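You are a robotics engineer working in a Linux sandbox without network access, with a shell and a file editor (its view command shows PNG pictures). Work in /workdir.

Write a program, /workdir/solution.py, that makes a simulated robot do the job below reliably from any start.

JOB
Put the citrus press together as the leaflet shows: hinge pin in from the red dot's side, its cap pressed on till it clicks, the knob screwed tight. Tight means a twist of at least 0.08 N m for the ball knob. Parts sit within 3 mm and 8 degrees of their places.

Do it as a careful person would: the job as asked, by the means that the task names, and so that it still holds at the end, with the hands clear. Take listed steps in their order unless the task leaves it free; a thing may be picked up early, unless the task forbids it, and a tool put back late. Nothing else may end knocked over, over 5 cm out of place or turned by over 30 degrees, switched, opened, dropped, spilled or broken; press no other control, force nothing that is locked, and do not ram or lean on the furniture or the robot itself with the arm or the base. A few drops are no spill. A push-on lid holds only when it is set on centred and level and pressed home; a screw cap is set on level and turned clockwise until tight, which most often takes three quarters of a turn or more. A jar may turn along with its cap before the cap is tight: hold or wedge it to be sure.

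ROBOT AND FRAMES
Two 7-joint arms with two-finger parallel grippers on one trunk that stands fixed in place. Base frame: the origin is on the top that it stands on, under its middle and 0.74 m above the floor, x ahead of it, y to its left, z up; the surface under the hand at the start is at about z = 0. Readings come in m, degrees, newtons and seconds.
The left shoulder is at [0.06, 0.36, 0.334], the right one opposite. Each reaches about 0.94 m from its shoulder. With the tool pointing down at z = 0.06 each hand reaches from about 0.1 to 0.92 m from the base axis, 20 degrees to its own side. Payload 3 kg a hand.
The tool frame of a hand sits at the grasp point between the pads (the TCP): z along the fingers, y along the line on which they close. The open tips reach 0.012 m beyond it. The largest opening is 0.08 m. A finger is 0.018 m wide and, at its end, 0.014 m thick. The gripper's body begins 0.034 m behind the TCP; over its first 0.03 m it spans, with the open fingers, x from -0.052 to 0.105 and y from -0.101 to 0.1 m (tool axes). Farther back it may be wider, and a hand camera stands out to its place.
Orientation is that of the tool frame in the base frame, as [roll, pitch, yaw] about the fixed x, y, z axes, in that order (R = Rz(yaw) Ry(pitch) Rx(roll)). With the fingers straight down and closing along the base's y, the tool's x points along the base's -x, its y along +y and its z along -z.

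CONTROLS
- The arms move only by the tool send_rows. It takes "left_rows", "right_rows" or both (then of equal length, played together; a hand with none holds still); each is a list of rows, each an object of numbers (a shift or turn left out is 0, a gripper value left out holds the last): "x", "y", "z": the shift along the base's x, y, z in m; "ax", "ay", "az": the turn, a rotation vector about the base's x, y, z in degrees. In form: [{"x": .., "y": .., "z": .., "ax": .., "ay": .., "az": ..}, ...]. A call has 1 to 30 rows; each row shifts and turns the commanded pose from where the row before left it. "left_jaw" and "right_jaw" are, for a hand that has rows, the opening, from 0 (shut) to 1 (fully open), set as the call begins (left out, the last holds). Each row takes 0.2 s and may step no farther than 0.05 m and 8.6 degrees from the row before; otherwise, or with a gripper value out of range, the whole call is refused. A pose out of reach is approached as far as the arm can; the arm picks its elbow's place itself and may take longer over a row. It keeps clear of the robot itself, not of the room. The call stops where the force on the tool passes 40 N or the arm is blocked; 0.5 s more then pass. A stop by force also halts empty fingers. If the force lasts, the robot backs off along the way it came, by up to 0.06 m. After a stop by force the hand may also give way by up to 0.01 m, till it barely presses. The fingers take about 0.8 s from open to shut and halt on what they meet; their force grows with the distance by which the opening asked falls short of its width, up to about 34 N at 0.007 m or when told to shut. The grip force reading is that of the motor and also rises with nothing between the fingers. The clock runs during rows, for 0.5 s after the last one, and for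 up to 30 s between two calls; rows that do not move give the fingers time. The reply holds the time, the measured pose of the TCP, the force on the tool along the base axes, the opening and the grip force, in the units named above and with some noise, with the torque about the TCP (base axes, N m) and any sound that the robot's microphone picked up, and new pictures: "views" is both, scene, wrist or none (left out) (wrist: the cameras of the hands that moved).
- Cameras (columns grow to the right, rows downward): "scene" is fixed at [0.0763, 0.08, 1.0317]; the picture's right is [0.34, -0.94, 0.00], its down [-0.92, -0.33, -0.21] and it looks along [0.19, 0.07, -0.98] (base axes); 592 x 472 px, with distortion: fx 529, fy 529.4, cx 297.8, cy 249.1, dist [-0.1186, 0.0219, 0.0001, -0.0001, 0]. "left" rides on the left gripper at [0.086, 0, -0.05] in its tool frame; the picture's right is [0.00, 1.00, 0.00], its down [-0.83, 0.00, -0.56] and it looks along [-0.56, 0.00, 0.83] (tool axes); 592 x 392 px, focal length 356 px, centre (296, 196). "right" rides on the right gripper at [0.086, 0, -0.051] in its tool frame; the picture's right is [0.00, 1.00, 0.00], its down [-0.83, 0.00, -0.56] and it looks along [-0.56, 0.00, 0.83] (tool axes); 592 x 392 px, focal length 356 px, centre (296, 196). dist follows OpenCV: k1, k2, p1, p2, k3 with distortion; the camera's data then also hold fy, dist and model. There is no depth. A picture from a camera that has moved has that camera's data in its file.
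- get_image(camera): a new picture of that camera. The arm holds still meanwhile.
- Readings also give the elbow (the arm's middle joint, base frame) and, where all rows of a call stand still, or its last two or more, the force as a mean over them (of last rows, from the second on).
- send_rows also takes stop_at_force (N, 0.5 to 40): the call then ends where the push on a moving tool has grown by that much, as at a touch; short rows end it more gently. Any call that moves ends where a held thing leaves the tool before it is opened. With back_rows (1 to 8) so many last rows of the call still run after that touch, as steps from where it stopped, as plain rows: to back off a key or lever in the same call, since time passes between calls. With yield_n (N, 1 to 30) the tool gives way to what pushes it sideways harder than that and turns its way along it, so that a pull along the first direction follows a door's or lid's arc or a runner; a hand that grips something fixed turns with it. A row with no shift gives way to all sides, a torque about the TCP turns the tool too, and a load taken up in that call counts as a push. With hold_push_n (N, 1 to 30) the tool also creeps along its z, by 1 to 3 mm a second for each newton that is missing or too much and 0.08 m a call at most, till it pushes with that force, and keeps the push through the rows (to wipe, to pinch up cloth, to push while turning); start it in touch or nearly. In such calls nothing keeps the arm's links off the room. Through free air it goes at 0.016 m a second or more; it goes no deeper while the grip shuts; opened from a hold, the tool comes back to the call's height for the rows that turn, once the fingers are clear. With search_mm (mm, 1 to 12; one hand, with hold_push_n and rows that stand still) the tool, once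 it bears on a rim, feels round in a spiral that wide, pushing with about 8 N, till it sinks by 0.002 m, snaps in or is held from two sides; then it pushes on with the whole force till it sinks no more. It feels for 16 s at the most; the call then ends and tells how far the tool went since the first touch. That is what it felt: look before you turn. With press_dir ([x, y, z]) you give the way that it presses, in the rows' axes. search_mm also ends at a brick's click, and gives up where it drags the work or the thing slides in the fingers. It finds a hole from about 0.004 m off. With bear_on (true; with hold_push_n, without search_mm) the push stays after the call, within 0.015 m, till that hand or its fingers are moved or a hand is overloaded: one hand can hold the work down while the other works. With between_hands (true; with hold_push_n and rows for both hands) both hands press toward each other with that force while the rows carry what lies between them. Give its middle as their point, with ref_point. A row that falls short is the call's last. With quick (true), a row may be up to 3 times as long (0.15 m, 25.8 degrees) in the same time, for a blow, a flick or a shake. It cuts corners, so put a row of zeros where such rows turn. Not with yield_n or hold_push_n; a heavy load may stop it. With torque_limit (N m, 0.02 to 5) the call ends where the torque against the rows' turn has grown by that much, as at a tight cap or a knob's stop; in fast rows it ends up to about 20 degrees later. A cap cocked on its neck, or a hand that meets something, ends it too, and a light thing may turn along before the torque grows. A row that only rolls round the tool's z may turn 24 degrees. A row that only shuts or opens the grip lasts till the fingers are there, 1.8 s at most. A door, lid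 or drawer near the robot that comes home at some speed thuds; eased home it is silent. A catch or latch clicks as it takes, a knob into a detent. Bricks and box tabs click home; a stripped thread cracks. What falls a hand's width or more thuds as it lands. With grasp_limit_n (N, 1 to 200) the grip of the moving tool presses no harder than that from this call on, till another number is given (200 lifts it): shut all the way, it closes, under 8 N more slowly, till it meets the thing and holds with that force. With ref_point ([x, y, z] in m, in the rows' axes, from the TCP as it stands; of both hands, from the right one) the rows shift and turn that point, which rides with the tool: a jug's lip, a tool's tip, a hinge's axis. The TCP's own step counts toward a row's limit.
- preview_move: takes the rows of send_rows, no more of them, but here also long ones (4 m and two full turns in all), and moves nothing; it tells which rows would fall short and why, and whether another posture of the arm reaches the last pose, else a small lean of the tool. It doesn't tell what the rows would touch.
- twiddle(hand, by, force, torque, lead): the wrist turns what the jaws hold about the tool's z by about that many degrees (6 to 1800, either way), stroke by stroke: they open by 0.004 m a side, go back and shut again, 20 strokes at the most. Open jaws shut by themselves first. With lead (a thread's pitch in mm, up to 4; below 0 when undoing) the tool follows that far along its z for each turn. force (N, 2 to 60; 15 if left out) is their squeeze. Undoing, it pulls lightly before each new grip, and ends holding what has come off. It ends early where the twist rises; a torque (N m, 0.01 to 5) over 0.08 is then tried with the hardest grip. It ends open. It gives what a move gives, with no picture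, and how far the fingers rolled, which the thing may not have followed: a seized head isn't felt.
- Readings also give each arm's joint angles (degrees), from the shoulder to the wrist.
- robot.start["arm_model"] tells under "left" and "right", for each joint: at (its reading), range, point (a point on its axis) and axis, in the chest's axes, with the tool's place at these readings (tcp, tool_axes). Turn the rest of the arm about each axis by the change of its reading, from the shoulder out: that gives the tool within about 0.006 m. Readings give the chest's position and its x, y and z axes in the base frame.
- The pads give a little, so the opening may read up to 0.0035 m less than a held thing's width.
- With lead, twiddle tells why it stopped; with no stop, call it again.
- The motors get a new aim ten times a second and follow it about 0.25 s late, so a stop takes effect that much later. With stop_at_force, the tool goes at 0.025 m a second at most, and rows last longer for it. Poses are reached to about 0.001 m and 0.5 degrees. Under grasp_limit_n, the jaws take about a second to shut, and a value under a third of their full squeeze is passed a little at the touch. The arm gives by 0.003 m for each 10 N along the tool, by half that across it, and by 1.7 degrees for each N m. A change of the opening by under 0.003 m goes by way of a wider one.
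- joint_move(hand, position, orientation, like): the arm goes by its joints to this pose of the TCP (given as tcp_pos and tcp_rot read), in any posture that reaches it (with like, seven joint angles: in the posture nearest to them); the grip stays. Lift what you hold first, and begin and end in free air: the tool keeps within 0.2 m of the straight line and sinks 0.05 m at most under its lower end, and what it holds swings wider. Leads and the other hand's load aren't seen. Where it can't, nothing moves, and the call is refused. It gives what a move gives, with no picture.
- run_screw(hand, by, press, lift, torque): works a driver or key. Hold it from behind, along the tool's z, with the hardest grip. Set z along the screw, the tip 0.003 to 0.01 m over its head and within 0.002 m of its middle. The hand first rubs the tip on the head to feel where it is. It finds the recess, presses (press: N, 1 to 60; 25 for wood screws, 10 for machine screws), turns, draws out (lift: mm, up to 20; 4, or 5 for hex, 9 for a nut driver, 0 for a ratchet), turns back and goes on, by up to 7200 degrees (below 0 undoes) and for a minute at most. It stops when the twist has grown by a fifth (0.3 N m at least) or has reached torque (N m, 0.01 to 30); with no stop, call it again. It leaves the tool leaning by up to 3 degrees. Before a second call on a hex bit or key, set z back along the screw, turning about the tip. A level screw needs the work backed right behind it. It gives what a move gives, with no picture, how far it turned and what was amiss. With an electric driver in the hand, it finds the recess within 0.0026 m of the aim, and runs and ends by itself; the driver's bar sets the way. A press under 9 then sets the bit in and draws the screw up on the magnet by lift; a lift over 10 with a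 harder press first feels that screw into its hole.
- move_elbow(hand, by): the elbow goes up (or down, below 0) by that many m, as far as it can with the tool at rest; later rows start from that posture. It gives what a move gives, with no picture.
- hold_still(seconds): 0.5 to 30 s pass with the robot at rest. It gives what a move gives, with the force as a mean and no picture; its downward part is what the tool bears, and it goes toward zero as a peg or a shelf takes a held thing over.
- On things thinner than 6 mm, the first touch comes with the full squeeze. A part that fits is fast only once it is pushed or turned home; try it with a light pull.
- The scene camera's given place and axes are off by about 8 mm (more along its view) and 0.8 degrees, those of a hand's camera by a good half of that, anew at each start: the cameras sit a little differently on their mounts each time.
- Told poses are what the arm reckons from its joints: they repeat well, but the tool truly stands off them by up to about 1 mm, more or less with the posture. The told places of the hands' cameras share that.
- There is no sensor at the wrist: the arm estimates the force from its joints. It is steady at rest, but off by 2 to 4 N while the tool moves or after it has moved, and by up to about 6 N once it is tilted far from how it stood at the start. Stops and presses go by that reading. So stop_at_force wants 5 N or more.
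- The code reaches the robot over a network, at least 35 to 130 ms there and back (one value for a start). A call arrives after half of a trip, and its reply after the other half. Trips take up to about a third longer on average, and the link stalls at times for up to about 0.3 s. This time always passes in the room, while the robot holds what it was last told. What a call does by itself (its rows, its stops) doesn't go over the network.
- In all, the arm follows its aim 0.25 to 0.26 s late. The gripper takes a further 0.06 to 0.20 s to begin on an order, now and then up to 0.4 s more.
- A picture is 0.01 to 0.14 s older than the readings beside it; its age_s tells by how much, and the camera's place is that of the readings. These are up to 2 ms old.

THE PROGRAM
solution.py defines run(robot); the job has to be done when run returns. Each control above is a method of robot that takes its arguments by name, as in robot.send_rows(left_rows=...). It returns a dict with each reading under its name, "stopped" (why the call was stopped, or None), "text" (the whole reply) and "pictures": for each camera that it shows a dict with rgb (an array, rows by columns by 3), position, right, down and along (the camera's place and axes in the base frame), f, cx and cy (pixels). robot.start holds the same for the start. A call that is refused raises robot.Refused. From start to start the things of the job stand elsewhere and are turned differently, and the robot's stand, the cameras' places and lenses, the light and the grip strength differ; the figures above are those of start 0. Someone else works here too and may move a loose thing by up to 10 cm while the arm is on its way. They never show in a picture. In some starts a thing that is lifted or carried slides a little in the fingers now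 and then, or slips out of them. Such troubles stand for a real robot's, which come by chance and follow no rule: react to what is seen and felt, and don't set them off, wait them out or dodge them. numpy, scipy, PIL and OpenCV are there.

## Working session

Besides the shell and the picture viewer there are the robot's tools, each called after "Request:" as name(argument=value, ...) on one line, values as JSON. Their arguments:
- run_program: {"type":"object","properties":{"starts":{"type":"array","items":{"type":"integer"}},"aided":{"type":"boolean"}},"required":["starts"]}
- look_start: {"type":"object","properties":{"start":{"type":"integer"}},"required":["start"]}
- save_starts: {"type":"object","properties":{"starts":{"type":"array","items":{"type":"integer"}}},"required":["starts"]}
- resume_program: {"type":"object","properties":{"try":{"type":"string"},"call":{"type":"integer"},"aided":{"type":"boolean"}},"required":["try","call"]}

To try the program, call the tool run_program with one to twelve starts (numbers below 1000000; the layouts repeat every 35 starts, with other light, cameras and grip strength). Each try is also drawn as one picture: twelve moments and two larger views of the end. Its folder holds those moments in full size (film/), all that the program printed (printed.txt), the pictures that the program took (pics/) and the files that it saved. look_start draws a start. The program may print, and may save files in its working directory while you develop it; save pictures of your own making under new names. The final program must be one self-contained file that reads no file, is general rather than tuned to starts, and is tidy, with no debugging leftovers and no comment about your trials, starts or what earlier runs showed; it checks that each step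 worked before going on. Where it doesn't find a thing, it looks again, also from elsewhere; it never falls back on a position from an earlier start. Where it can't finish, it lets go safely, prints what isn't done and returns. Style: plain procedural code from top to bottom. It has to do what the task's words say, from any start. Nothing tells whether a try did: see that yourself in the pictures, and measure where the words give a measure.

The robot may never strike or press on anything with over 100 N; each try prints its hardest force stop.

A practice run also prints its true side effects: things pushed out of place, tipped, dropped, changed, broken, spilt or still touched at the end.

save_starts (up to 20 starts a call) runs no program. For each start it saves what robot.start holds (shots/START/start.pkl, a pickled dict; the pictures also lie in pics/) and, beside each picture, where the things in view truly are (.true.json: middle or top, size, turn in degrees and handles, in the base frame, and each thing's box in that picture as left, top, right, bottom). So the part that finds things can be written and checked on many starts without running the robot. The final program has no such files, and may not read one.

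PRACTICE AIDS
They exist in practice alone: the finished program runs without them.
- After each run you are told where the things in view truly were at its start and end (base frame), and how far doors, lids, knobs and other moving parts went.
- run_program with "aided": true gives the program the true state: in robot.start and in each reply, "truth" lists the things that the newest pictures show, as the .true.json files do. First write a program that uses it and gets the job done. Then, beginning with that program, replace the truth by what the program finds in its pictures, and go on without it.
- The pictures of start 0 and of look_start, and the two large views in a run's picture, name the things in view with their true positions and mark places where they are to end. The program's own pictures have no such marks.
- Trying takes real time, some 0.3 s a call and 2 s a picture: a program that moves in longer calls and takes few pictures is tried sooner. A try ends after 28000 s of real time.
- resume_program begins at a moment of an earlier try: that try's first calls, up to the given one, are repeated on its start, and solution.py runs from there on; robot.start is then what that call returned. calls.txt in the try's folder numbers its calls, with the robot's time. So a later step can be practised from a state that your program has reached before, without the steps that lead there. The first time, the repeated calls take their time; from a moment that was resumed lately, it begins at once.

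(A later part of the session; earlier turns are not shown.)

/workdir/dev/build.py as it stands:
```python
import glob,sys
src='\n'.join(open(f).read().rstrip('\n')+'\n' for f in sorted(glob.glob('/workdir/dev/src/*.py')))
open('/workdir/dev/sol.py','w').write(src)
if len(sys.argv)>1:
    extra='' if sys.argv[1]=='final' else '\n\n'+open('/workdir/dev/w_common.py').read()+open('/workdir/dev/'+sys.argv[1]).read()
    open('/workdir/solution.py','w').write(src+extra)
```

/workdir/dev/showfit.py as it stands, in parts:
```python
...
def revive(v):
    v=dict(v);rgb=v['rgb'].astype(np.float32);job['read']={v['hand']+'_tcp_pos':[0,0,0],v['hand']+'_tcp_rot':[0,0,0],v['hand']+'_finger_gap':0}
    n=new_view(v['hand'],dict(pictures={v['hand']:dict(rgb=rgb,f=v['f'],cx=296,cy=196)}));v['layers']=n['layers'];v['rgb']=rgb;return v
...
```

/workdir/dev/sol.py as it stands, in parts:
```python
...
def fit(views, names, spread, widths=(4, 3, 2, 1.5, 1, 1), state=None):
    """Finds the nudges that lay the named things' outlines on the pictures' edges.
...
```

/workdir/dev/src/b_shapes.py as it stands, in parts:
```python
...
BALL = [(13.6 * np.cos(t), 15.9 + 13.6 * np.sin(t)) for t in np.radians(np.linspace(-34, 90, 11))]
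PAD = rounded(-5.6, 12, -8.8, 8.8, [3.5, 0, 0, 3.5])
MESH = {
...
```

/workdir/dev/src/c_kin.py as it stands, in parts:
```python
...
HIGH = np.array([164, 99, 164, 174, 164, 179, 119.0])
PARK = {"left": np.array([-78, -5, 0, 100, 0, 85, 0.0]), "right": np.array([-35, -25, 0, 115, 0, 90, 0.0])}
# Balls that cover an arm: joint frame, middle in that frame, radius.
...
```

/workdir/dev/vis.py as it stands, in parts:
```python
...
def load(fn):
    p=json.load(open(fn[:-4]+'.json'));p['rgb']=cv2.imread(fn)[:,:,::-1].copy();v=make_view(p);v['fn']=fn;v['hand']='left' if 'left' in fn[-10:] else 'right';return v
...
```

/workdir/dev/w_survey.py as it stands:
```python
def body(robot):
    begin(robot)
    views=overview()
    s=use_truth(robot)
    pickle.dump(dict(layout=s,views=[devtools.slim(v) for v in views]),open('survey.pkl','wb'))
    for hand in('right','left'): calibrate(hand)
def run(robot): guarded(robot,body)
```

View /workdir/dev/m1.png

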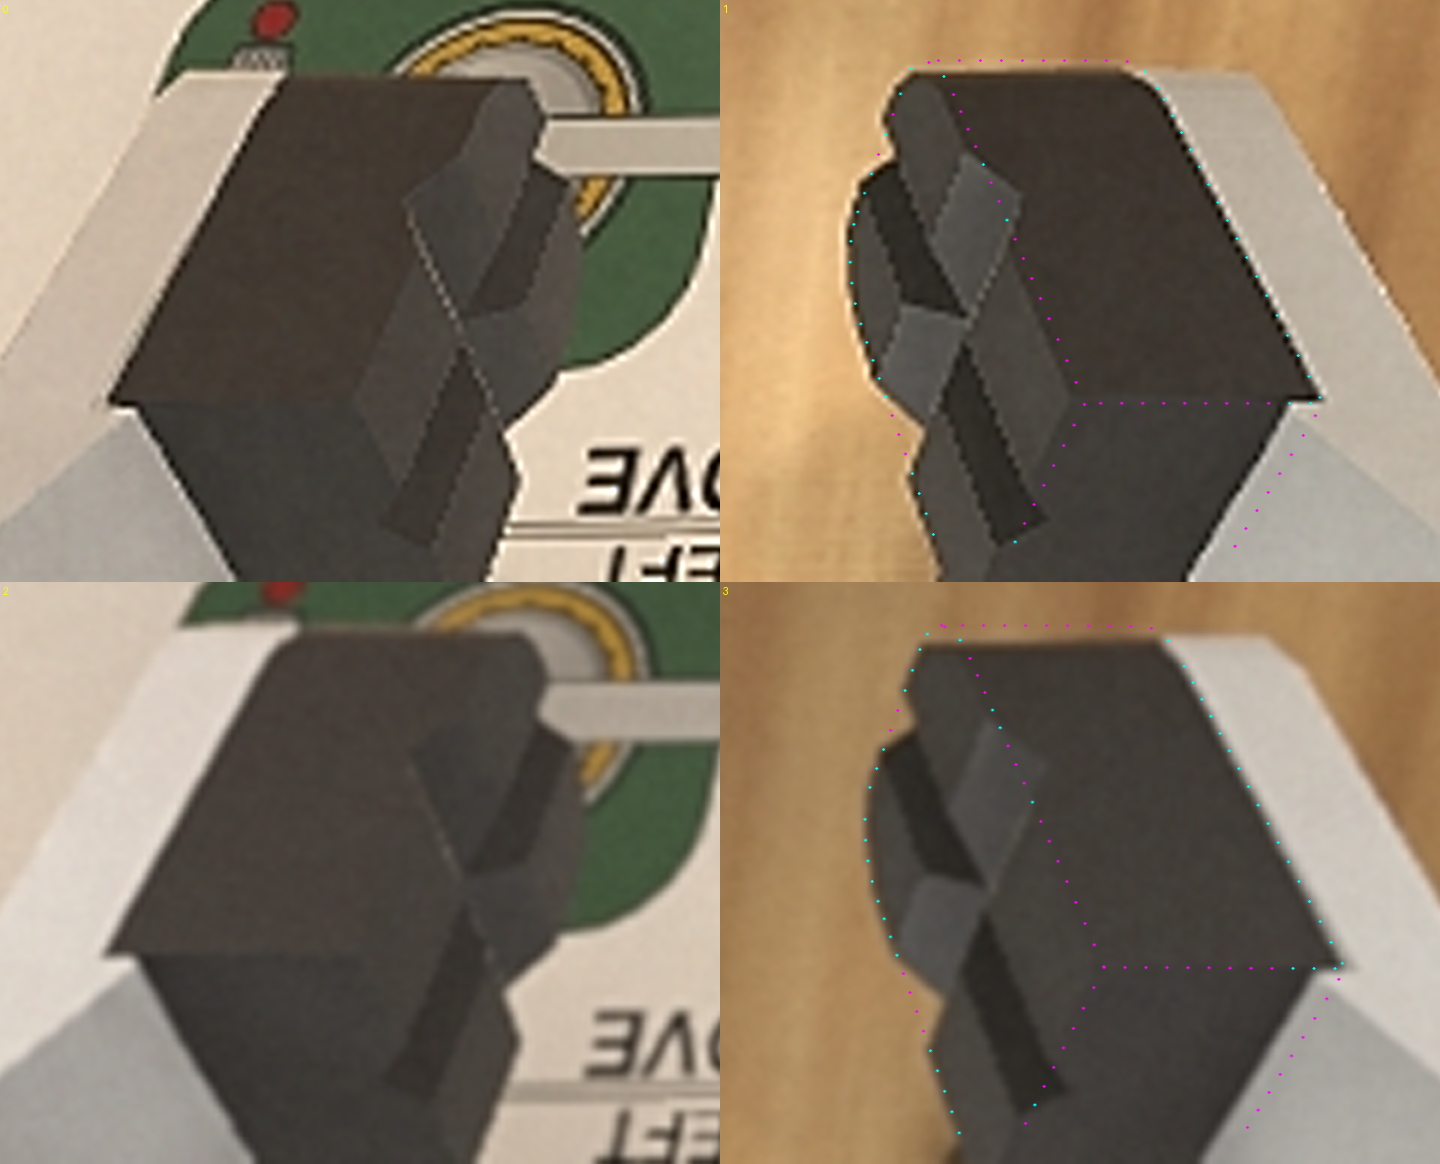

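```bash
cd /workdir/dev && sed -i 's/PAD = rounded(-5.6, 12, -8.8, 8.8, \[3.5, 0, 0, 3.5\])/PAD = rounded(-5.6, 11.8, -8.8, 8.8, [5.5, 0, 0, 5.5])/' src/b_shapes.py && sed -i 's/\[-78, -5, 0, 100, 0, 85, 0.0\]/[-78, -5, 0, 108, 0, 77, 0.0]/; s/\[-35, -25, 0, 115, 0, 90, 0.0\]/[-35, -22, 0, 122, 0, 80, 0.0]/' src/c_kin.py && python3 build.py w_survey.py && python3 - <<'E'
from showfit import *
F=pickle.load(open('/workdir/runs/008_start0/fits.pkl','rb'))
for i in(0,1):
    views,names,spread,widths,s0,(st,seen)=F[i];views=[revive(v) for v in views]
    for nm in(['stand'],['stand','pad']):
        for sub in([0,1,2],[0,2],[1]):
            r,seen=fit([views[k] for k in sub],nm,spread,widths);print(nm,sub,np.round(r['lens'],2),np.round(r['stand'][[0,1,5]],2),{k:round(float(v),2) for k,v in seen.items()})
E
```

```text
['stand'] [0, 1, 2] [-0.12  0.06 -0.75  0.36 -0.14  0.07] [ 0.8  -0.39 -0.09] {'stand': 0.69}
['stand'] [0, 2] [ 0.16  0.18 -0.66  0.38 -0.21  0.  ] [ 0.82 -0.47 -0.19] {'stand': 0.69}
['stand'] [1] [ 0.11  0.2  -0.66  0.31 -0.07 -0.03] [ 0.29  0.08 -0.17] {'stand': 0.69}
['stand', 'pad'] [0, 1, 2] [-0.4  -0.96  0.28  0.34 -0.08 -0.1 ] [ 0.73 -0.61 -0.27] {'stand': 0.71, 'pad': 0.55}
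['stand', 'pad'] [0, 2] [-0.29 -0.92  0.24  0.35 -0.14 -0.1 ] [ 0.7  -0.46 -0.31] {'stand': 0.71, 'pad': 0.55}
['stand', 'pad'] [1] [-0.46 -0.98  0.28  0.34 -0.05 -0.1 ] [ 0.76 -0.95 -0.23] {'stand': 0.74, 'pad': 0.52}
['stand'] [0, 1, 2] [-0.12 -1.32 -0.58  0.24  0.13  0.06] [ 0.26  0.14 -0.33] {'stand': 0.62}
['stand'] [0, 2] [ 0.02 -1.2  -0.54  0.27  0.1   0.04] [ 0.28  0.1  -0.37] {'stand': 0.63}
['stand'] [1] [ 0.03 -0.6  -0.17  0.09  0.14  0.05] [ 0.08  1.74 -0.32] {'stand': 0.61}
['stand', 'pad'] [0, 1, 2] [ 0.07 -2.34 -0.33  0.16  0.07  0.32] [ 0.3  -0.01 -0.08] {'stand': 0.63, 'pad': 0.51}
['stand', 'pad'] [0, 2] [ 0.11 -2.29 -0.32  0.2   0.06  0.33] [ 0.26  0.08 -0.07] {'stand': 0.64, 'pad': 0.52}
['stand', 'pad'] [1] [-0.06 -2.42 -0.34  0.09  0.09  0.25] [ 0.37 -0.02 -0.13] {'stand': 0.6, 'pad': 0.49}
```

Request:
run_program(starts=[1,2,4,5,6,9,12,15,22,24,28,33], aided=true)

```text
start 1: the program ran to its end; ended at 67 s after 36 calls; force stops 0; side effects: none; picture: runs/012_start1/film.png
truly, at the start (base frame, m): green press stand middle [0.399, 0.197, 0.08], turned -74.0 degrees; juice cup middle [0.184, 0.393, 0.031], turned 179.0 degrees; juice funnel middle [0.415, 0.34, 0.016], turned 95.0 degrees; reamer cone middle [0.217, 0.05, 0.018], turned -27.0 degrees; press lever middle [0.279, 0.391, 0.031], turned 9.0 degrees; hinge pin middle [0.364, -0.006, 0.02], turned -57.0 degrees; pin cap middle [0.345, 0.043, 0.02], turned 89.0 degrees; ball knob middle [0.261, 0.2, 0.015], turned 12.0 degrees; salt mill leaflet middle [0.622, -0.363, 0.133], turned -91.0 degrees; mill spindle middle [0.455, -0.416, 0.027], turned -90.0 degrees; spindle rest middle [0.455, -0.457, 0.014], turned -90.0 degrees; brass band middle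 [0.43, -0.235, 0.004], turned -90.0 degrees; citrus press leaflet middle [0.622, 0.243, 0.133], turned -90.0 degrees; hexagon drive nut middle [0.41, -0.15, 0.007], turned -80.0 degrees; mill foot middle [0.34, -0.33, 0.015], turned -90.0 degrees; mill head middle [0.335, -0.435, 0.019], turned -90.0 degrees
truly, at the end (base frame, m): green press stand middle [0.399, 0.197, 0.08], turned -74.0 degrees; juice cup middle [0.184, 0.393, 0.031], turned 179.0 degrees; juice funnel middle [0.415, 0.34, 0.016], turned 95.0 degrees; reamer cone middle [0.217, 0.05, 0.018], turned -27.0 degrees; press lever middle [0.279, 0.391, 0.031], turned 9.0 degrees; hinge pin middle [0.364, -0.006, 0.02], turned -57.0 degrees; pin cap middle [0.345, 0.043, 0.02], turned 89.0 degrees; ball knob middle [0.261, 0.2, 0.015], turned 12.0 degrees; citrus press leaflet middle [0.622, 0.243, 0.133], turned -90.0 degrees; pin rest middle [0.357, 0.011, 0.01], turned -68.0 degrees; hexagon drive nut middle [0.41, -0.15, 0.007], turned -80.0 degrees; guide bush middle [0.32, -0.15, 0.009], turned -90.0 degrees
real 70 s, cpu 2 s

start 2: the program ran to its end; ended at 74 s after 41 calls; force stops 0; side effects: none; picture: runs/012_start2/film.png
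truly, at the start (base frame, m): green press stand middle [0.365, 0.42, 0.08], turned -107.0 degrees; juice cup middle [0.221, 0.41, 0.031], turned -139.0 degrees; juice funnel middle [0.316, 0.653, 0.016], turned 171.0 degrees; press lever middle [0.107, 0.651, 0.031], turned -67.0 degrees; hinge pin middle [0.309, 0.218, 0.02], turned -84.0 degrees; pin cap middle [0.314, 0.27, 0.02], turned 62.0 degrees; ball knob middle [0.122, 0.493, 0.015], turned 177.0 degrees; salt mill leaflet middle [0.574, -0.16, 0.133], turned -90.0 degrees; hexagon drive nut middle [0.36, 0.05, 0.007], turned -80.0 degrees; brass band middle [0.38, -0.035, 0.004], turned -90.0 degrees; citrus press leaflet middle [0.572, 0.438, 0.133], turned -89.0 degrees; pin rest middle [0.311, 0.236, 0.01], turned -96.0 degrees; guide bush middle [0.27, 0.05, 0.009], turned -90.0 degrees; burr ring middle [0.285, -0.03, 0.014], turned -55.0 degrees
truly, at the end (base frame, m): green press stand middle [0.365, 0.42, 0.08], turned -107.0 degrees; juice cup middle [0.221, 0.41, 0.031], turned -139.0 degrees; juice funnel middle [0.316, 0.653, 0.016], turned 171.0 degrees; press lever middle [0.107, 0.651, 0.031], turned -67.0 degrees; hinge pin middle [0.309, 0.218, 0.02], turned -84.0 degrees; pin cap middle [0.314, 0.27, 0.02], turned 62.0 degrees; ball knob middle [0.122, 0.493, 0.015], turned 177.0 degrees; citrus press leaflet middle [0.572, 0.438, 0.133], turned -89.0 degrees; pin rest middle [0.311, 0.236, 0.01], turned -96.0 degrees
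real 80 s, cpu 2 s

start 4: the program ran to its end; ended at 41 s after 24 calls; force stops 0; side effects: none; picture: runs/012_start4/film.png
truly, at the start (base frame, m): green press stand middle [0.381, 0.451, 0.08], turned -86.0 degrees; juice cup middle [0.372, 0.721, 0.031], turned -9.0 degrees; juice funnel middle [0.416, 0.605, 0.016], turned 124.0 degrees; reamer cone middle [0.228, 0.374, 0.018], turned 130.0 degrees; press lever middle [0.179, 0.62, 0.031], turned 143.0 degrees; hinge pin middle [0.437, 0.22, 0.02], turned -71.0 degrees; pin cap middle [0.43, 0.272, 0.02], turned 75.0 degrees; ball knob middle [0.262, 0.271, 0.015], turned 125.0 degrees; citrus press leaflet middle [0.599, 0.469, 0.133], turned -90.0 degrees; salt mill leaflet middle [0.624, -0.11, 0.133], turned -90.0 degrees; brass band middle [0.43, 0.015, 0.004], turned -90.0 degrees; hexagon drive nut middle [0.41, 0.1, 0.007], turned -80.0 degrees; burr ring middle [0.335, 0.02, 0.014], turned -55.0 degrees; mill foot middle [0.34, -0.08, 0.015], turned -90.0 degrees; guide bush middle [0.32, 0.1, 0.009], turned -90.0 degrees; mill spindle middle [0.455, -0.166, 0.027], turned -90.0 degrees
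truly, at the end (base frame, m): green press stand middle [0.381, 0.451, 0.08], turned -86.0 degrees; juice cup middle [0.372, 0.721, 0.031], turned -9.0 degrees; juice funnel middle [0.416, 0.605, 0.016], turned 124.0 degrees; reamer cone middle [0.228, 0.374, 0.018], turned 130.0 degrees; press lever middle [0.179, 0.62, 0.031], turned 143.0 degrees; hinge pin middle [0.437, 0.22, 0.02], turned -71.0 degrees; pin cap middle [0.43, 0.272, 0.02], turned 75.0 degrees; ball knob middle [0.262, 0.271, 0.015], turned 125.0 degrees; citrus press leaflet middle [0.599, 0.469, 0.133], turned -90.0 degrees
FAILED Trouble('joint_move was refused: it found no way there; nothing moved') call:587 < call:988 < swing:663 < visit:675 < calibrate:939 < body:1018 < guarded:1009
real 42 s, cpu 1 s

start 5: the program ran to its end; ended at 70 s after 39 calls; force stops 0; side effects: none; picture: runs/012_start5/film.png
truly, at the start (base frame, m): green press stand middle [0.159, 0.153, 0.08], turned 92.0 degrees; juice cup middle [0.024, 0.19, 0.031], turned -62.0 degrees; juice funnel middle [0.379, 0.13, 0.016], turned -106.0 degrees; reamer cone middle [0.404, -0.04, 0.018], turned -86.0 degrees; press lever middle [0.314, 0.326, 0.031], turned 49.0 degrees; hinge pin middle [0.29, -0.034, 0.02], turned -107.0 degrees; pin cap middle [0.314, 0.012, 0.02], turned 39.0 degrees; ball knob middle [0.385, -0.2, 0.015], turned -77.0 degrees; citrus press leaflet middle [0.559, 0.202, 0.133], turned -89.0 degrees; pin rest middle [0.298, -0.018, 0.01], turned -118.0 degrees
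truly, at the end (base frame, m): green press stand middle [0.159, 0.153, 0.08], turned 92.0 degrees; juice cup middle [0.024, 0.19, 0.031], turned -62.0 degrees; juice funnel middle [0.379, 0.13, 0.016], turned -106.0 degrees; reamer cone middle [0.404, -0.04, 0.018], turned -86.0 degrees; press lever middle [0.314, 0.326, 0.031], turned 49.0 degrees; ball knob middle [0.385, -0.2, 0.015], turned -77.0 degrees; guide bush middle [0.27, -0.25, 0.009], turned -90.0 degrees; hexagon drive nut middle [0.36, -0.25, 0.007], turned -80.0 degrees; citrus press leaflet middle [0.559, 0.202, 0.133], turned -89.0 degrees; salt mill leaflet middle [0.574, -0.46, 0.133], turned -90.0 degrees; mill spindle middle [0.405, -0.516, 0.027], turned -90.0 degrees
real 74 s, cpu 2 s

start 6: the program ran to its end; ended at 75 s after 38 calls; force stops 0; side effects: none; picture: runs/012_start6/film.png
truly, at the start (base frame, m): green press stand middle [0.234, 0.119, 0.08], turned -80.0 degrees; juice cup middle [0.223, 0.319, 0.031], turned 180.0 degrees; juice funnel middle [0.326, 0.368, 0.016], turned 173.0 degrees; reamer cone middle [0.375, 0.077, 0.018], turned -92.0 degrees; press lever middle [0.366, 0.258, 0.031], turned -95.0 degrees; hinge pin middle [0.336, -0.098, 0.02], turned -81.0 degrees; pin cap middle [0.338, -0.046, 0.02], turned 65.0 degrees; ball knob middle [0.393, 0.161, 0.015], turned -160.0 degrees; citrus press leaflet middle [0.592, 0.087, 0.133], turned -89.0 degrees; pin rest middle [0.337, -0.08, 0.01], turned -92.0 degrees
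truly, at the end (base frame, m): green press stand middle [0.234, 0.119, 0.08], turned -80.0 degrees; juice cup middle [0.223, 0.319, 0.031], turned 180.0 degrees; juice funnel middle [0.326, 0.368, 0.016], turned 173.0 degrees; reamer cone middle [0.375, 0.077, 0.018], turned -92.0 degrees; press lever middle [0.366, 0.258, 0.031], turned -95.0 degrees; hinge pin middle [0.336, -0.098, 0.02], turned -81.0 degrees; pin cap middle [0.338, -0.046, 0.02], turned 65.0 degrees; ball knob middle [0.393, 0.161, 0.015], turned -160.0 degrees; pin rest middle [0.337, -0.08, 0.01], turned -92.0 degrees; citrus press leaflet middle [0.592, 0.087, 0.133], turned -89.0 degrees; mill spindle middle [0.455, -0.516, 0.027], turned -90.0 degrees
real 76 s, cpu 2 s

start 9: the program ran to its end; ended at 58 s after 34 calls; force stops 0; side effects: none; picture: runs/012_start9/film.png
truly, at the start (base frame, m): green press stand middle [0.426, 0.146, 0.08], turned -91.0 degrees; juice cup middle [0.178, 0.442, 0.031], turned 153.0 degrees; juice funnel middle [0.413, 0.357, 0.016], turned 8.0 degrees; reamer cone middle [0.262, 0.11, 0.018], turned -120.0 degrees; press lever middle [0.368, 0.259, 0.031], turned -93.0 degrees; hinge pin middle [0.46, -0.01, 0.02], turned -72.0 degrees; pin cap middle [0.454, 0.042, 0.02], turned 74.0 degrees; ball knob middle [0.221, -0.081, 0.015], turned -75.0 degrees; citrus press leaflet middle [0.624, 0.19, 0.133], turned -90.0 degrees; pin rest middle [0.458, 0.008, 0.01], turned -83.0 degrees; hexagon drive nut middle [0.41, -0.2, 0.007], turned -80.0 degrees; guide bush middle [0.32, -0.2, 0.009], turned -90.0 degrees
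truly, at the end (base frame, m): green press stand middle [0.426, 0.146, 0.08], turned -91.0 degrees; juice cup middle [0.178, 0.442, 0.031], turned 153.0 degrees; juice funnel middle [0.413, 0.357, 0.016], turned 8.0 degrees; reamer cone middle [0.262, 0.11, 0.018], turned -120.0 degrees; press lever middle [0.368, 0.259, 0.031], turned -93.0 degrees; hinge pin middle [0.46, -0.01, 0.02], turned -72.0 degrees; pin cap middle [0.454, 0.042, 0.02], turned 74.0 degrees; ball knob middle [0.221, -0.081, 0.015], turned -75.0 degrees; citrus press leaflet middle [0.624, 0.19, 0.133], turned -90.0 degrees; pin rest middle [0.458, 0.008, 0.01], turned -83.0 degrees; hexagon drive nut middle [0.41, -0.2, 0.007], turned -80.0 degrees; guide bush middle [0.32, -0.2, 0.009], turned -90.0 degrees
real 62 s, cpu 2 s

start 12: the program ran to its end; ended at 73 s after 41 calls; force stops 0; side effects: none; picture: runs/012_start12/film.png
truly, at the start (base frame, m): green press stand middle [0.213, 0.081, 0.08], turned 154.0 degrees; juice cup middle [0.281, 0.397, 0.031], turned -148.0 degrees; juice funnel middle [0.43, 0.365, 0.016], turned -171.0 degrees; reamer cone middle [0.413, 0.087, 0.018], turned -56.0 degrees; press lever middle [0.329, 0.252, 0.031], turned -94.0 degrees; hinge pin middle [0.433, -0.069, 0.02], turned -74.0 degrees; pin cap middle [0.428, -0.017, 0.02], turned 72.0 degrees; ball knob middle [0.304, -0.052, 0.015], turned 48.0 degrees; citrus press leaflet middle [0.617, 0.183, 0.133], turned -92.0 degrees; pin rest middle [0.431, -0.051, 0.01], turned -85.0 degrees; hexagon drive nut middle [0.41, -0.2, 0.007], turned -80.0 degrees; guide bush middle [0.32, -0.2, 0.009], turned -90.0 degrees; brass band middle [0.43, -0.285, 0.004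], turned -90.0 degrees
truly, at the end (base frame, m): green press stand middle [0.213, 0.081, 0.08], turned 154.0 degrees; juice cup middle [0.281, 0.397, 0.031], turned -148.0 degrees; juice funnel middle [0.43, 0.365, 0.016], turned -171.0 degrees; reamer cone middle [0.413, 0.087, 0.018], turned -56.0 degrees; press lever middle [0.329, 0.252, 0.031], turned -94.0 degrees; hinge pin middle [0.433, -0.069, 0.02], turned -74.0 degrees; pin cap middle [0.428, -0.017, 0.02], turned 72.0 degrees; pin rest middle [0.431, -0.051, 0.01], turned -85.0 degrees; guide bush middle [0.32, -0.2, 0.009], turned -90.0 degrees; hexagon drive nut middle [0.41, -0.2, 0.007], turned -80.0 degrees; burr ring middle [0.335, -0.28, 0.014], turned -55.0 degrees; brass band middle [0.43, -0.285, 0.004], turned -90.0 degrees; citrus press leaflet middle [0.617, 0.183, 0.133], turned -92.0 degrees
real 72 s, cpu 2 s

start 15: the program ran to its end; ended at 58 s after 33 calls; force stops 0; side effects: none; picture: runs/012_start15/film.png
truly, at the start (base frame, m): green press stand middle [0.395, 0.113, 0.08], turned 80.0 degrees; juice cup middle [0.153, 0.187, 0.031], turned -124.0 degrees; juice funnel middle [0.43, 0.349, 0.016], turned -135.0 degrees; reamer cone middle [0.279, -0.138, 0.018], turned 100.0 degrees; press lever middle [0.36, 0.235, 0.031], turned -90.0 degrees; hinge pin middle [0.386, -0.054, 0.02], turned -111.0 degrees; pin cap middle [0.413, -0.009, 0.02], turned 35.0 degrees; ball knob middle [0.166, 0.086, 0.015], turned -19.0 degrees; citrus press leaflet middle [0.618, 0.104, 0.133], turned -93.0 degrees; pin rest middle [0.395, -0.038, 0.01], turned -122.0 degrees
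truly, at the end (base frame, m): green press stand middle [0.395, 0.113, 0.08], turned 80.0 degrees; juice cup middle [0.153, 0.187, 0.031], turned -124.0 degrees; juice funnel middle [0.43, 0.349, 0.016], turned -135.0 degrees; reamer cone middle [0.279, -0.138, 0.018], turned 100.0 degrees; press lever middle [0.36, 0.235, 0.031], turned -90.0 degrees; hinge pin middle [0.386, -0.054, 0.02], turned -111.0 degrees; pin cap middle [0.413, -0.009, 0.02], turned 35.0 degrees; ball knob middle [0.166, 0.086, 0.015], turned -19.0 degrees; citrus press leaflet middle [0.618, 0.104, 0.133], turned -93.0 degrees; pin rest middle [0.395, -0.038, 0.01], turned -122.0 degrees; hexagon drive nut middle [0.41, -0.25, 0.007], turned -80.0 degrees; guide bush middle [0.32, -0.25, 0.009], turned -90.0 degrees; mill spindle middle [0.455, -0.516, 0.027], turned -90.0 degrees
real 63 s, cpu 2 s

start 22: the program ran to its end; ended at 68 s after 36 calls; force stops 0; side effects: none; picture: runs/012_start22/film.png
truly, at the start (base frame, m): green press stand middle [0.431, 0.348, 0.08], turned -88.0 degrees; juice cup middle [0.212, 0.497, 0.031], turned 124.0 degrees; juice funnel middle [0.22, 0.595, 0.016], turned 175.0 degrees; reamer cone middle [0.298, 0.306, 0.018], turned 87.0 degrees; press lever middle [0.436, 0.519, 0.031], turned 175.0 degrees; hinge pin middle [0.426, 0.112, 0.02], turned -83.0 degrees; pin cap middle [0.429, 0.164, 0.02], turned 63.0 degrees; ball knob middle [0.256, 0.207, 0.015], turned -120.0 degrees; citrus press leaflet middle [0.626, 0.389, 0.133], turned -91.0 degrees; hexagon drive nut middle [0.41, 0.0, 0.007], turned -80.0 degrees; pin rest middle [0.427, 0.13, 0.01], turned -94.0 degrees; brass band middle [0.43, -0.085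, 0.004], turned -90.0 degrees; salt mill leaflet middle [0.624, -0.21, 0.133], turned -90.0 degrees; guide bush middle [0.32, 0.0, 0.009], turned -90.0 degrees; burr ring middle [0.335, -0.08, 0.014], turned -55.0 degrees; mill foot middle [0.34, -0.18, 0.015], turned -90.0 degrees
truly, at the end (base frame, m): green press stand middle [0.431, 0.348, 0.08], turned -88.0 degrees; juice cup middle [0.212, 0.497, 0.031], turned 124.0 degrees; juice funnel middle [0.22, 0.595, 0.016], turned 175.0 degrees; reamer cone middle [0.298, 0.306, 0.018], turned 87.0 degrees; press lever middle [0.436, 0.519, 0.031], turned 175.0 degrees; hinge pin middle [0.426, 0.112, 0.02], turned -83.0 degrees; pin cap middle [0.429, 0.164, 0.02], turned 63.0 degrees; ball knob middle [0.256, 0.207, 0.015], turned -120.0 degrees; citrus press leaflet middle [0.626, 0.389, 0.133], turned -91.0 degrees; pin rest middle [0.427, 0.13, 0.01], turned -94.0 degrees; hexagon drive nut middle [0.41, 0.0, 0.007], turned -80.0 degrees; guide bush middle [0.32, 0.0, 0.009], turned -90.0 degrees
real 74 s, cpu 2 s

start 24: the program ran to its end; ended at 64 s after 38 calls; force stops 0; side effects: none; picture: runs/012_start24/film.png
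truly, at the start (base frame, m): green press stand middle [0.45, 0.003, 0.08], turned -2.0 degrees; juice cup middle [0.228, 0.433, 0.031], turned -127.0 degrees; juice funnel middle [0.396, 0.27, 0.016], turned -80.0 degrees; reamer cone middle [0.304, 0.134, 0.018], turned -33.0 degrees; press lever middle [0.229, 0.293, 0.031], turned 124.0 degrees; hinge pin middle [0.319, -0.043, 0.02], turned -90.0 degrees; pin cap middle [0.329, 0.008, 0.02], turned 56.0 degrees; ball knob middle [0.107, 0.161, 0.015], turned -95.0 degrees; citrus press leaflet middle [0.623, 0.203, 0.133], turned -90.0 degrees; hexagon drive nut middle [0.41, -0.2, 0.007], turned -80.0 degrees; pin rest middle [0.322, -0.025, 0.01], turned -102.0 degrees
truly, at the end (base frame, m): green press stand middle [0.45, 0.003, 0.08], turned -2.0 degrees; juice funnel middle [0.396, 0.27, 0.016], turned -80.0 degrees; reamer cone middle [0.304, 0.134, 0.018], turned -33.0 degrees; press lever middle [0.229, 0.293, 0.031], turned 124.0 degrees; hinge pin middle [0.319, -0.043, 0.02], turned -90.0 degrees; pin cap middle [0.329, 0.008, 0.02], turned 56.0 degrees; ball knob middle [0.107, 0.161, 0.015], turned -95.0 degrees; pin rest middle [0.322, -0.025, 0.01], turned -102.0 degrees; hexagon drive nut middle [0.41, -0.2, 0.007], turned -80.0 degrees; citrus press leaflet middle [0.623, 0.203, 0.133], turned -90.0 degrees; guide bush middle [0.32, -0.2, 0.009], turned -90.0 degrees; brass band middle [0.43, -0.285, 0.004], turned -90.0 degrees; burr ring middle [0.335, -0.28, 0.014], turned -55.0 degrees; mill foot middle [0.34, -0.38, 0.015], turned -90.0 degrees
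real 67 s, cpu 2 s

start 28: the program ran to its end; ended at 65 s after 36 calls; force stops 0; side effects: none; picture: runs/012_start28/film.png
truly, at the start (base frame, m): green press stand middle [0.398, 0.178, 0.08], turned -2.0 degrees; juice cup middle [0.336, 0.344, 0.031], turned -144.0 degrees; juice funnel middle [0.523, 0.443, 0.016], turned -54.0 degrees; reamer cone middle [0.236, -0.085, 0.018], turned 9.0 degrees; press lever middle [0.19, 0.118, 0.031], turned -40.0 degrees; hinge pin middle [0.372, -0.006, 0.02], turned -90.0 degrees; pin cap middle [0.382, 0.045, 0.02], turned 56.0 degrees; ball knob middle [0.364, -0.082, 0.015], turned -71.0 degrees; citrus press leaflet middle [0.605, 0.112, 0.133], turned -97.0 degrees; pin rest middle [0.376, 0.011, 0.01], turned -101.0 degrees; hexagon drive nut middle [0.41, -0.2, 0.007], turned -80.0 degrees; guide bush middle [0.32, -0.2, 0.009], turned -90.0 degrees; brass band middle [0.43, -0.285, 0.004], turned -90.0 degrees; burr ring middle [0.335, -0.28, 0.014], turned -55.0 degrees
truly, at the end (base frame, m): green press stand middle [0.398, 0.178, 0.08], turned -2.0 degrees; juice cup middle [0.336, 0.344, 0.031], turned -144.0 degrees; juice funnel middle [0.523, 0.443, 0.016], turned -54.0 degrees; reamer cone middle [0.236, -0.085, 0.018], turned 9.0 degrees; press lever middle [0.19, 0.118, 0.031], turned -40.0 degrees; hinge pin middle [0.372, -0.006, 0.02], turned -90.0 degrees; pin cap middle [0.382, 0.045, 0.02], turned 56.0 degrees; ball knob middle [0.364, -0.082, 0.015], turned -71.0 degrees; citrus press leaflet middle [0.605, 0.112, 0.133], turned -97.0 degrees; pin rest middle [0.376, 0.011, 0.01], turned -101.0 degrees; hexagon drive nut middle [0.41, -0.2, 0.007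], turned -80.0 degrees; guide bush middle [0.32, -0.2, 0.009], turned -90.0 degrees
real 69 s, cpu 2 s

start 33: the program ran to its end; ended at 65 s after 37 calls; force stops 0; side effects: none; picture: runs/012_start33/film.png
truly, at the start (base frame, m): green press stand middle [0.399, 0.374, 0.08], turned -93.0 degrees; juice cup middle [0.137, 0.569, 0.031], turned 40.0 degrees; juice funnel middle [0.341, 0.617, 0.016], turned -28.0 degrees; reamer cone middle [0.213, 0.354, 0.018], turned -154.0 degrees; press lever middle [0.413, 0.498, 0.031], turned -85.0 degrees; hinge pin middle [0.301, 0.207, 0.02], turned -102.0 degrees; pin cap middle [0.322, 0.255, 0.02], turned 44.0 degrees; ball knob middle [0.444, 0.092, 0.015], turned -164.0 degrees; hexagon drive nut middle [0.41, 0.0, 0.007], turned -80.0 degrees; brass band middle [0.43, -0.085, 0.004], turned -90.0 degrees; guide bush middle [0.32, 0.0, 0.009], turned -90.0 degrees; burr ring middle [0.335, -0.08, 0.014], turned -55.0 degrees; salt mill leaflet middle [0.624, -0.21, 0.133], turned -90.0 degrees; citrus press leaflet middle [0.628, 0.337, 0.133], turned -92.0 degrees; pin rest middle [0.308, 0.224, 0.01], turned -113.0 degrees
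truly, at the end (base frame, m): green press stand middle [0.399, 0.374, 0.08], turned -93.0 degrees; juice cup middle [0.137, 0.569, 0.031], turned 40.0 degrees; juice funnel middle [0.341, 0.617, 0.016], turned -28.0 degrees; reamer cone middle [0.213, 0.354, 0.018], turned -154.0 degrees; press lever middle [0.413, 0.498, 0.031], turned -85.0 degrees; hinge pin middle [0.301, 0.207, 0.02], turned -102.0 degrees; pin cap middle [0.322, 0.255, 0.02], turned 44.0 degrees; ball knob middle [0.444, 0.092, 0.015], turned -164.0 degrees; citrus press leaflet middle [0.628, 0.337, 0.133], turned -92.0 degrees; pin rest middle [0.308, 0.224, 0.01], turned -113.0 degrees
real 70 s, cpu 2 s
```

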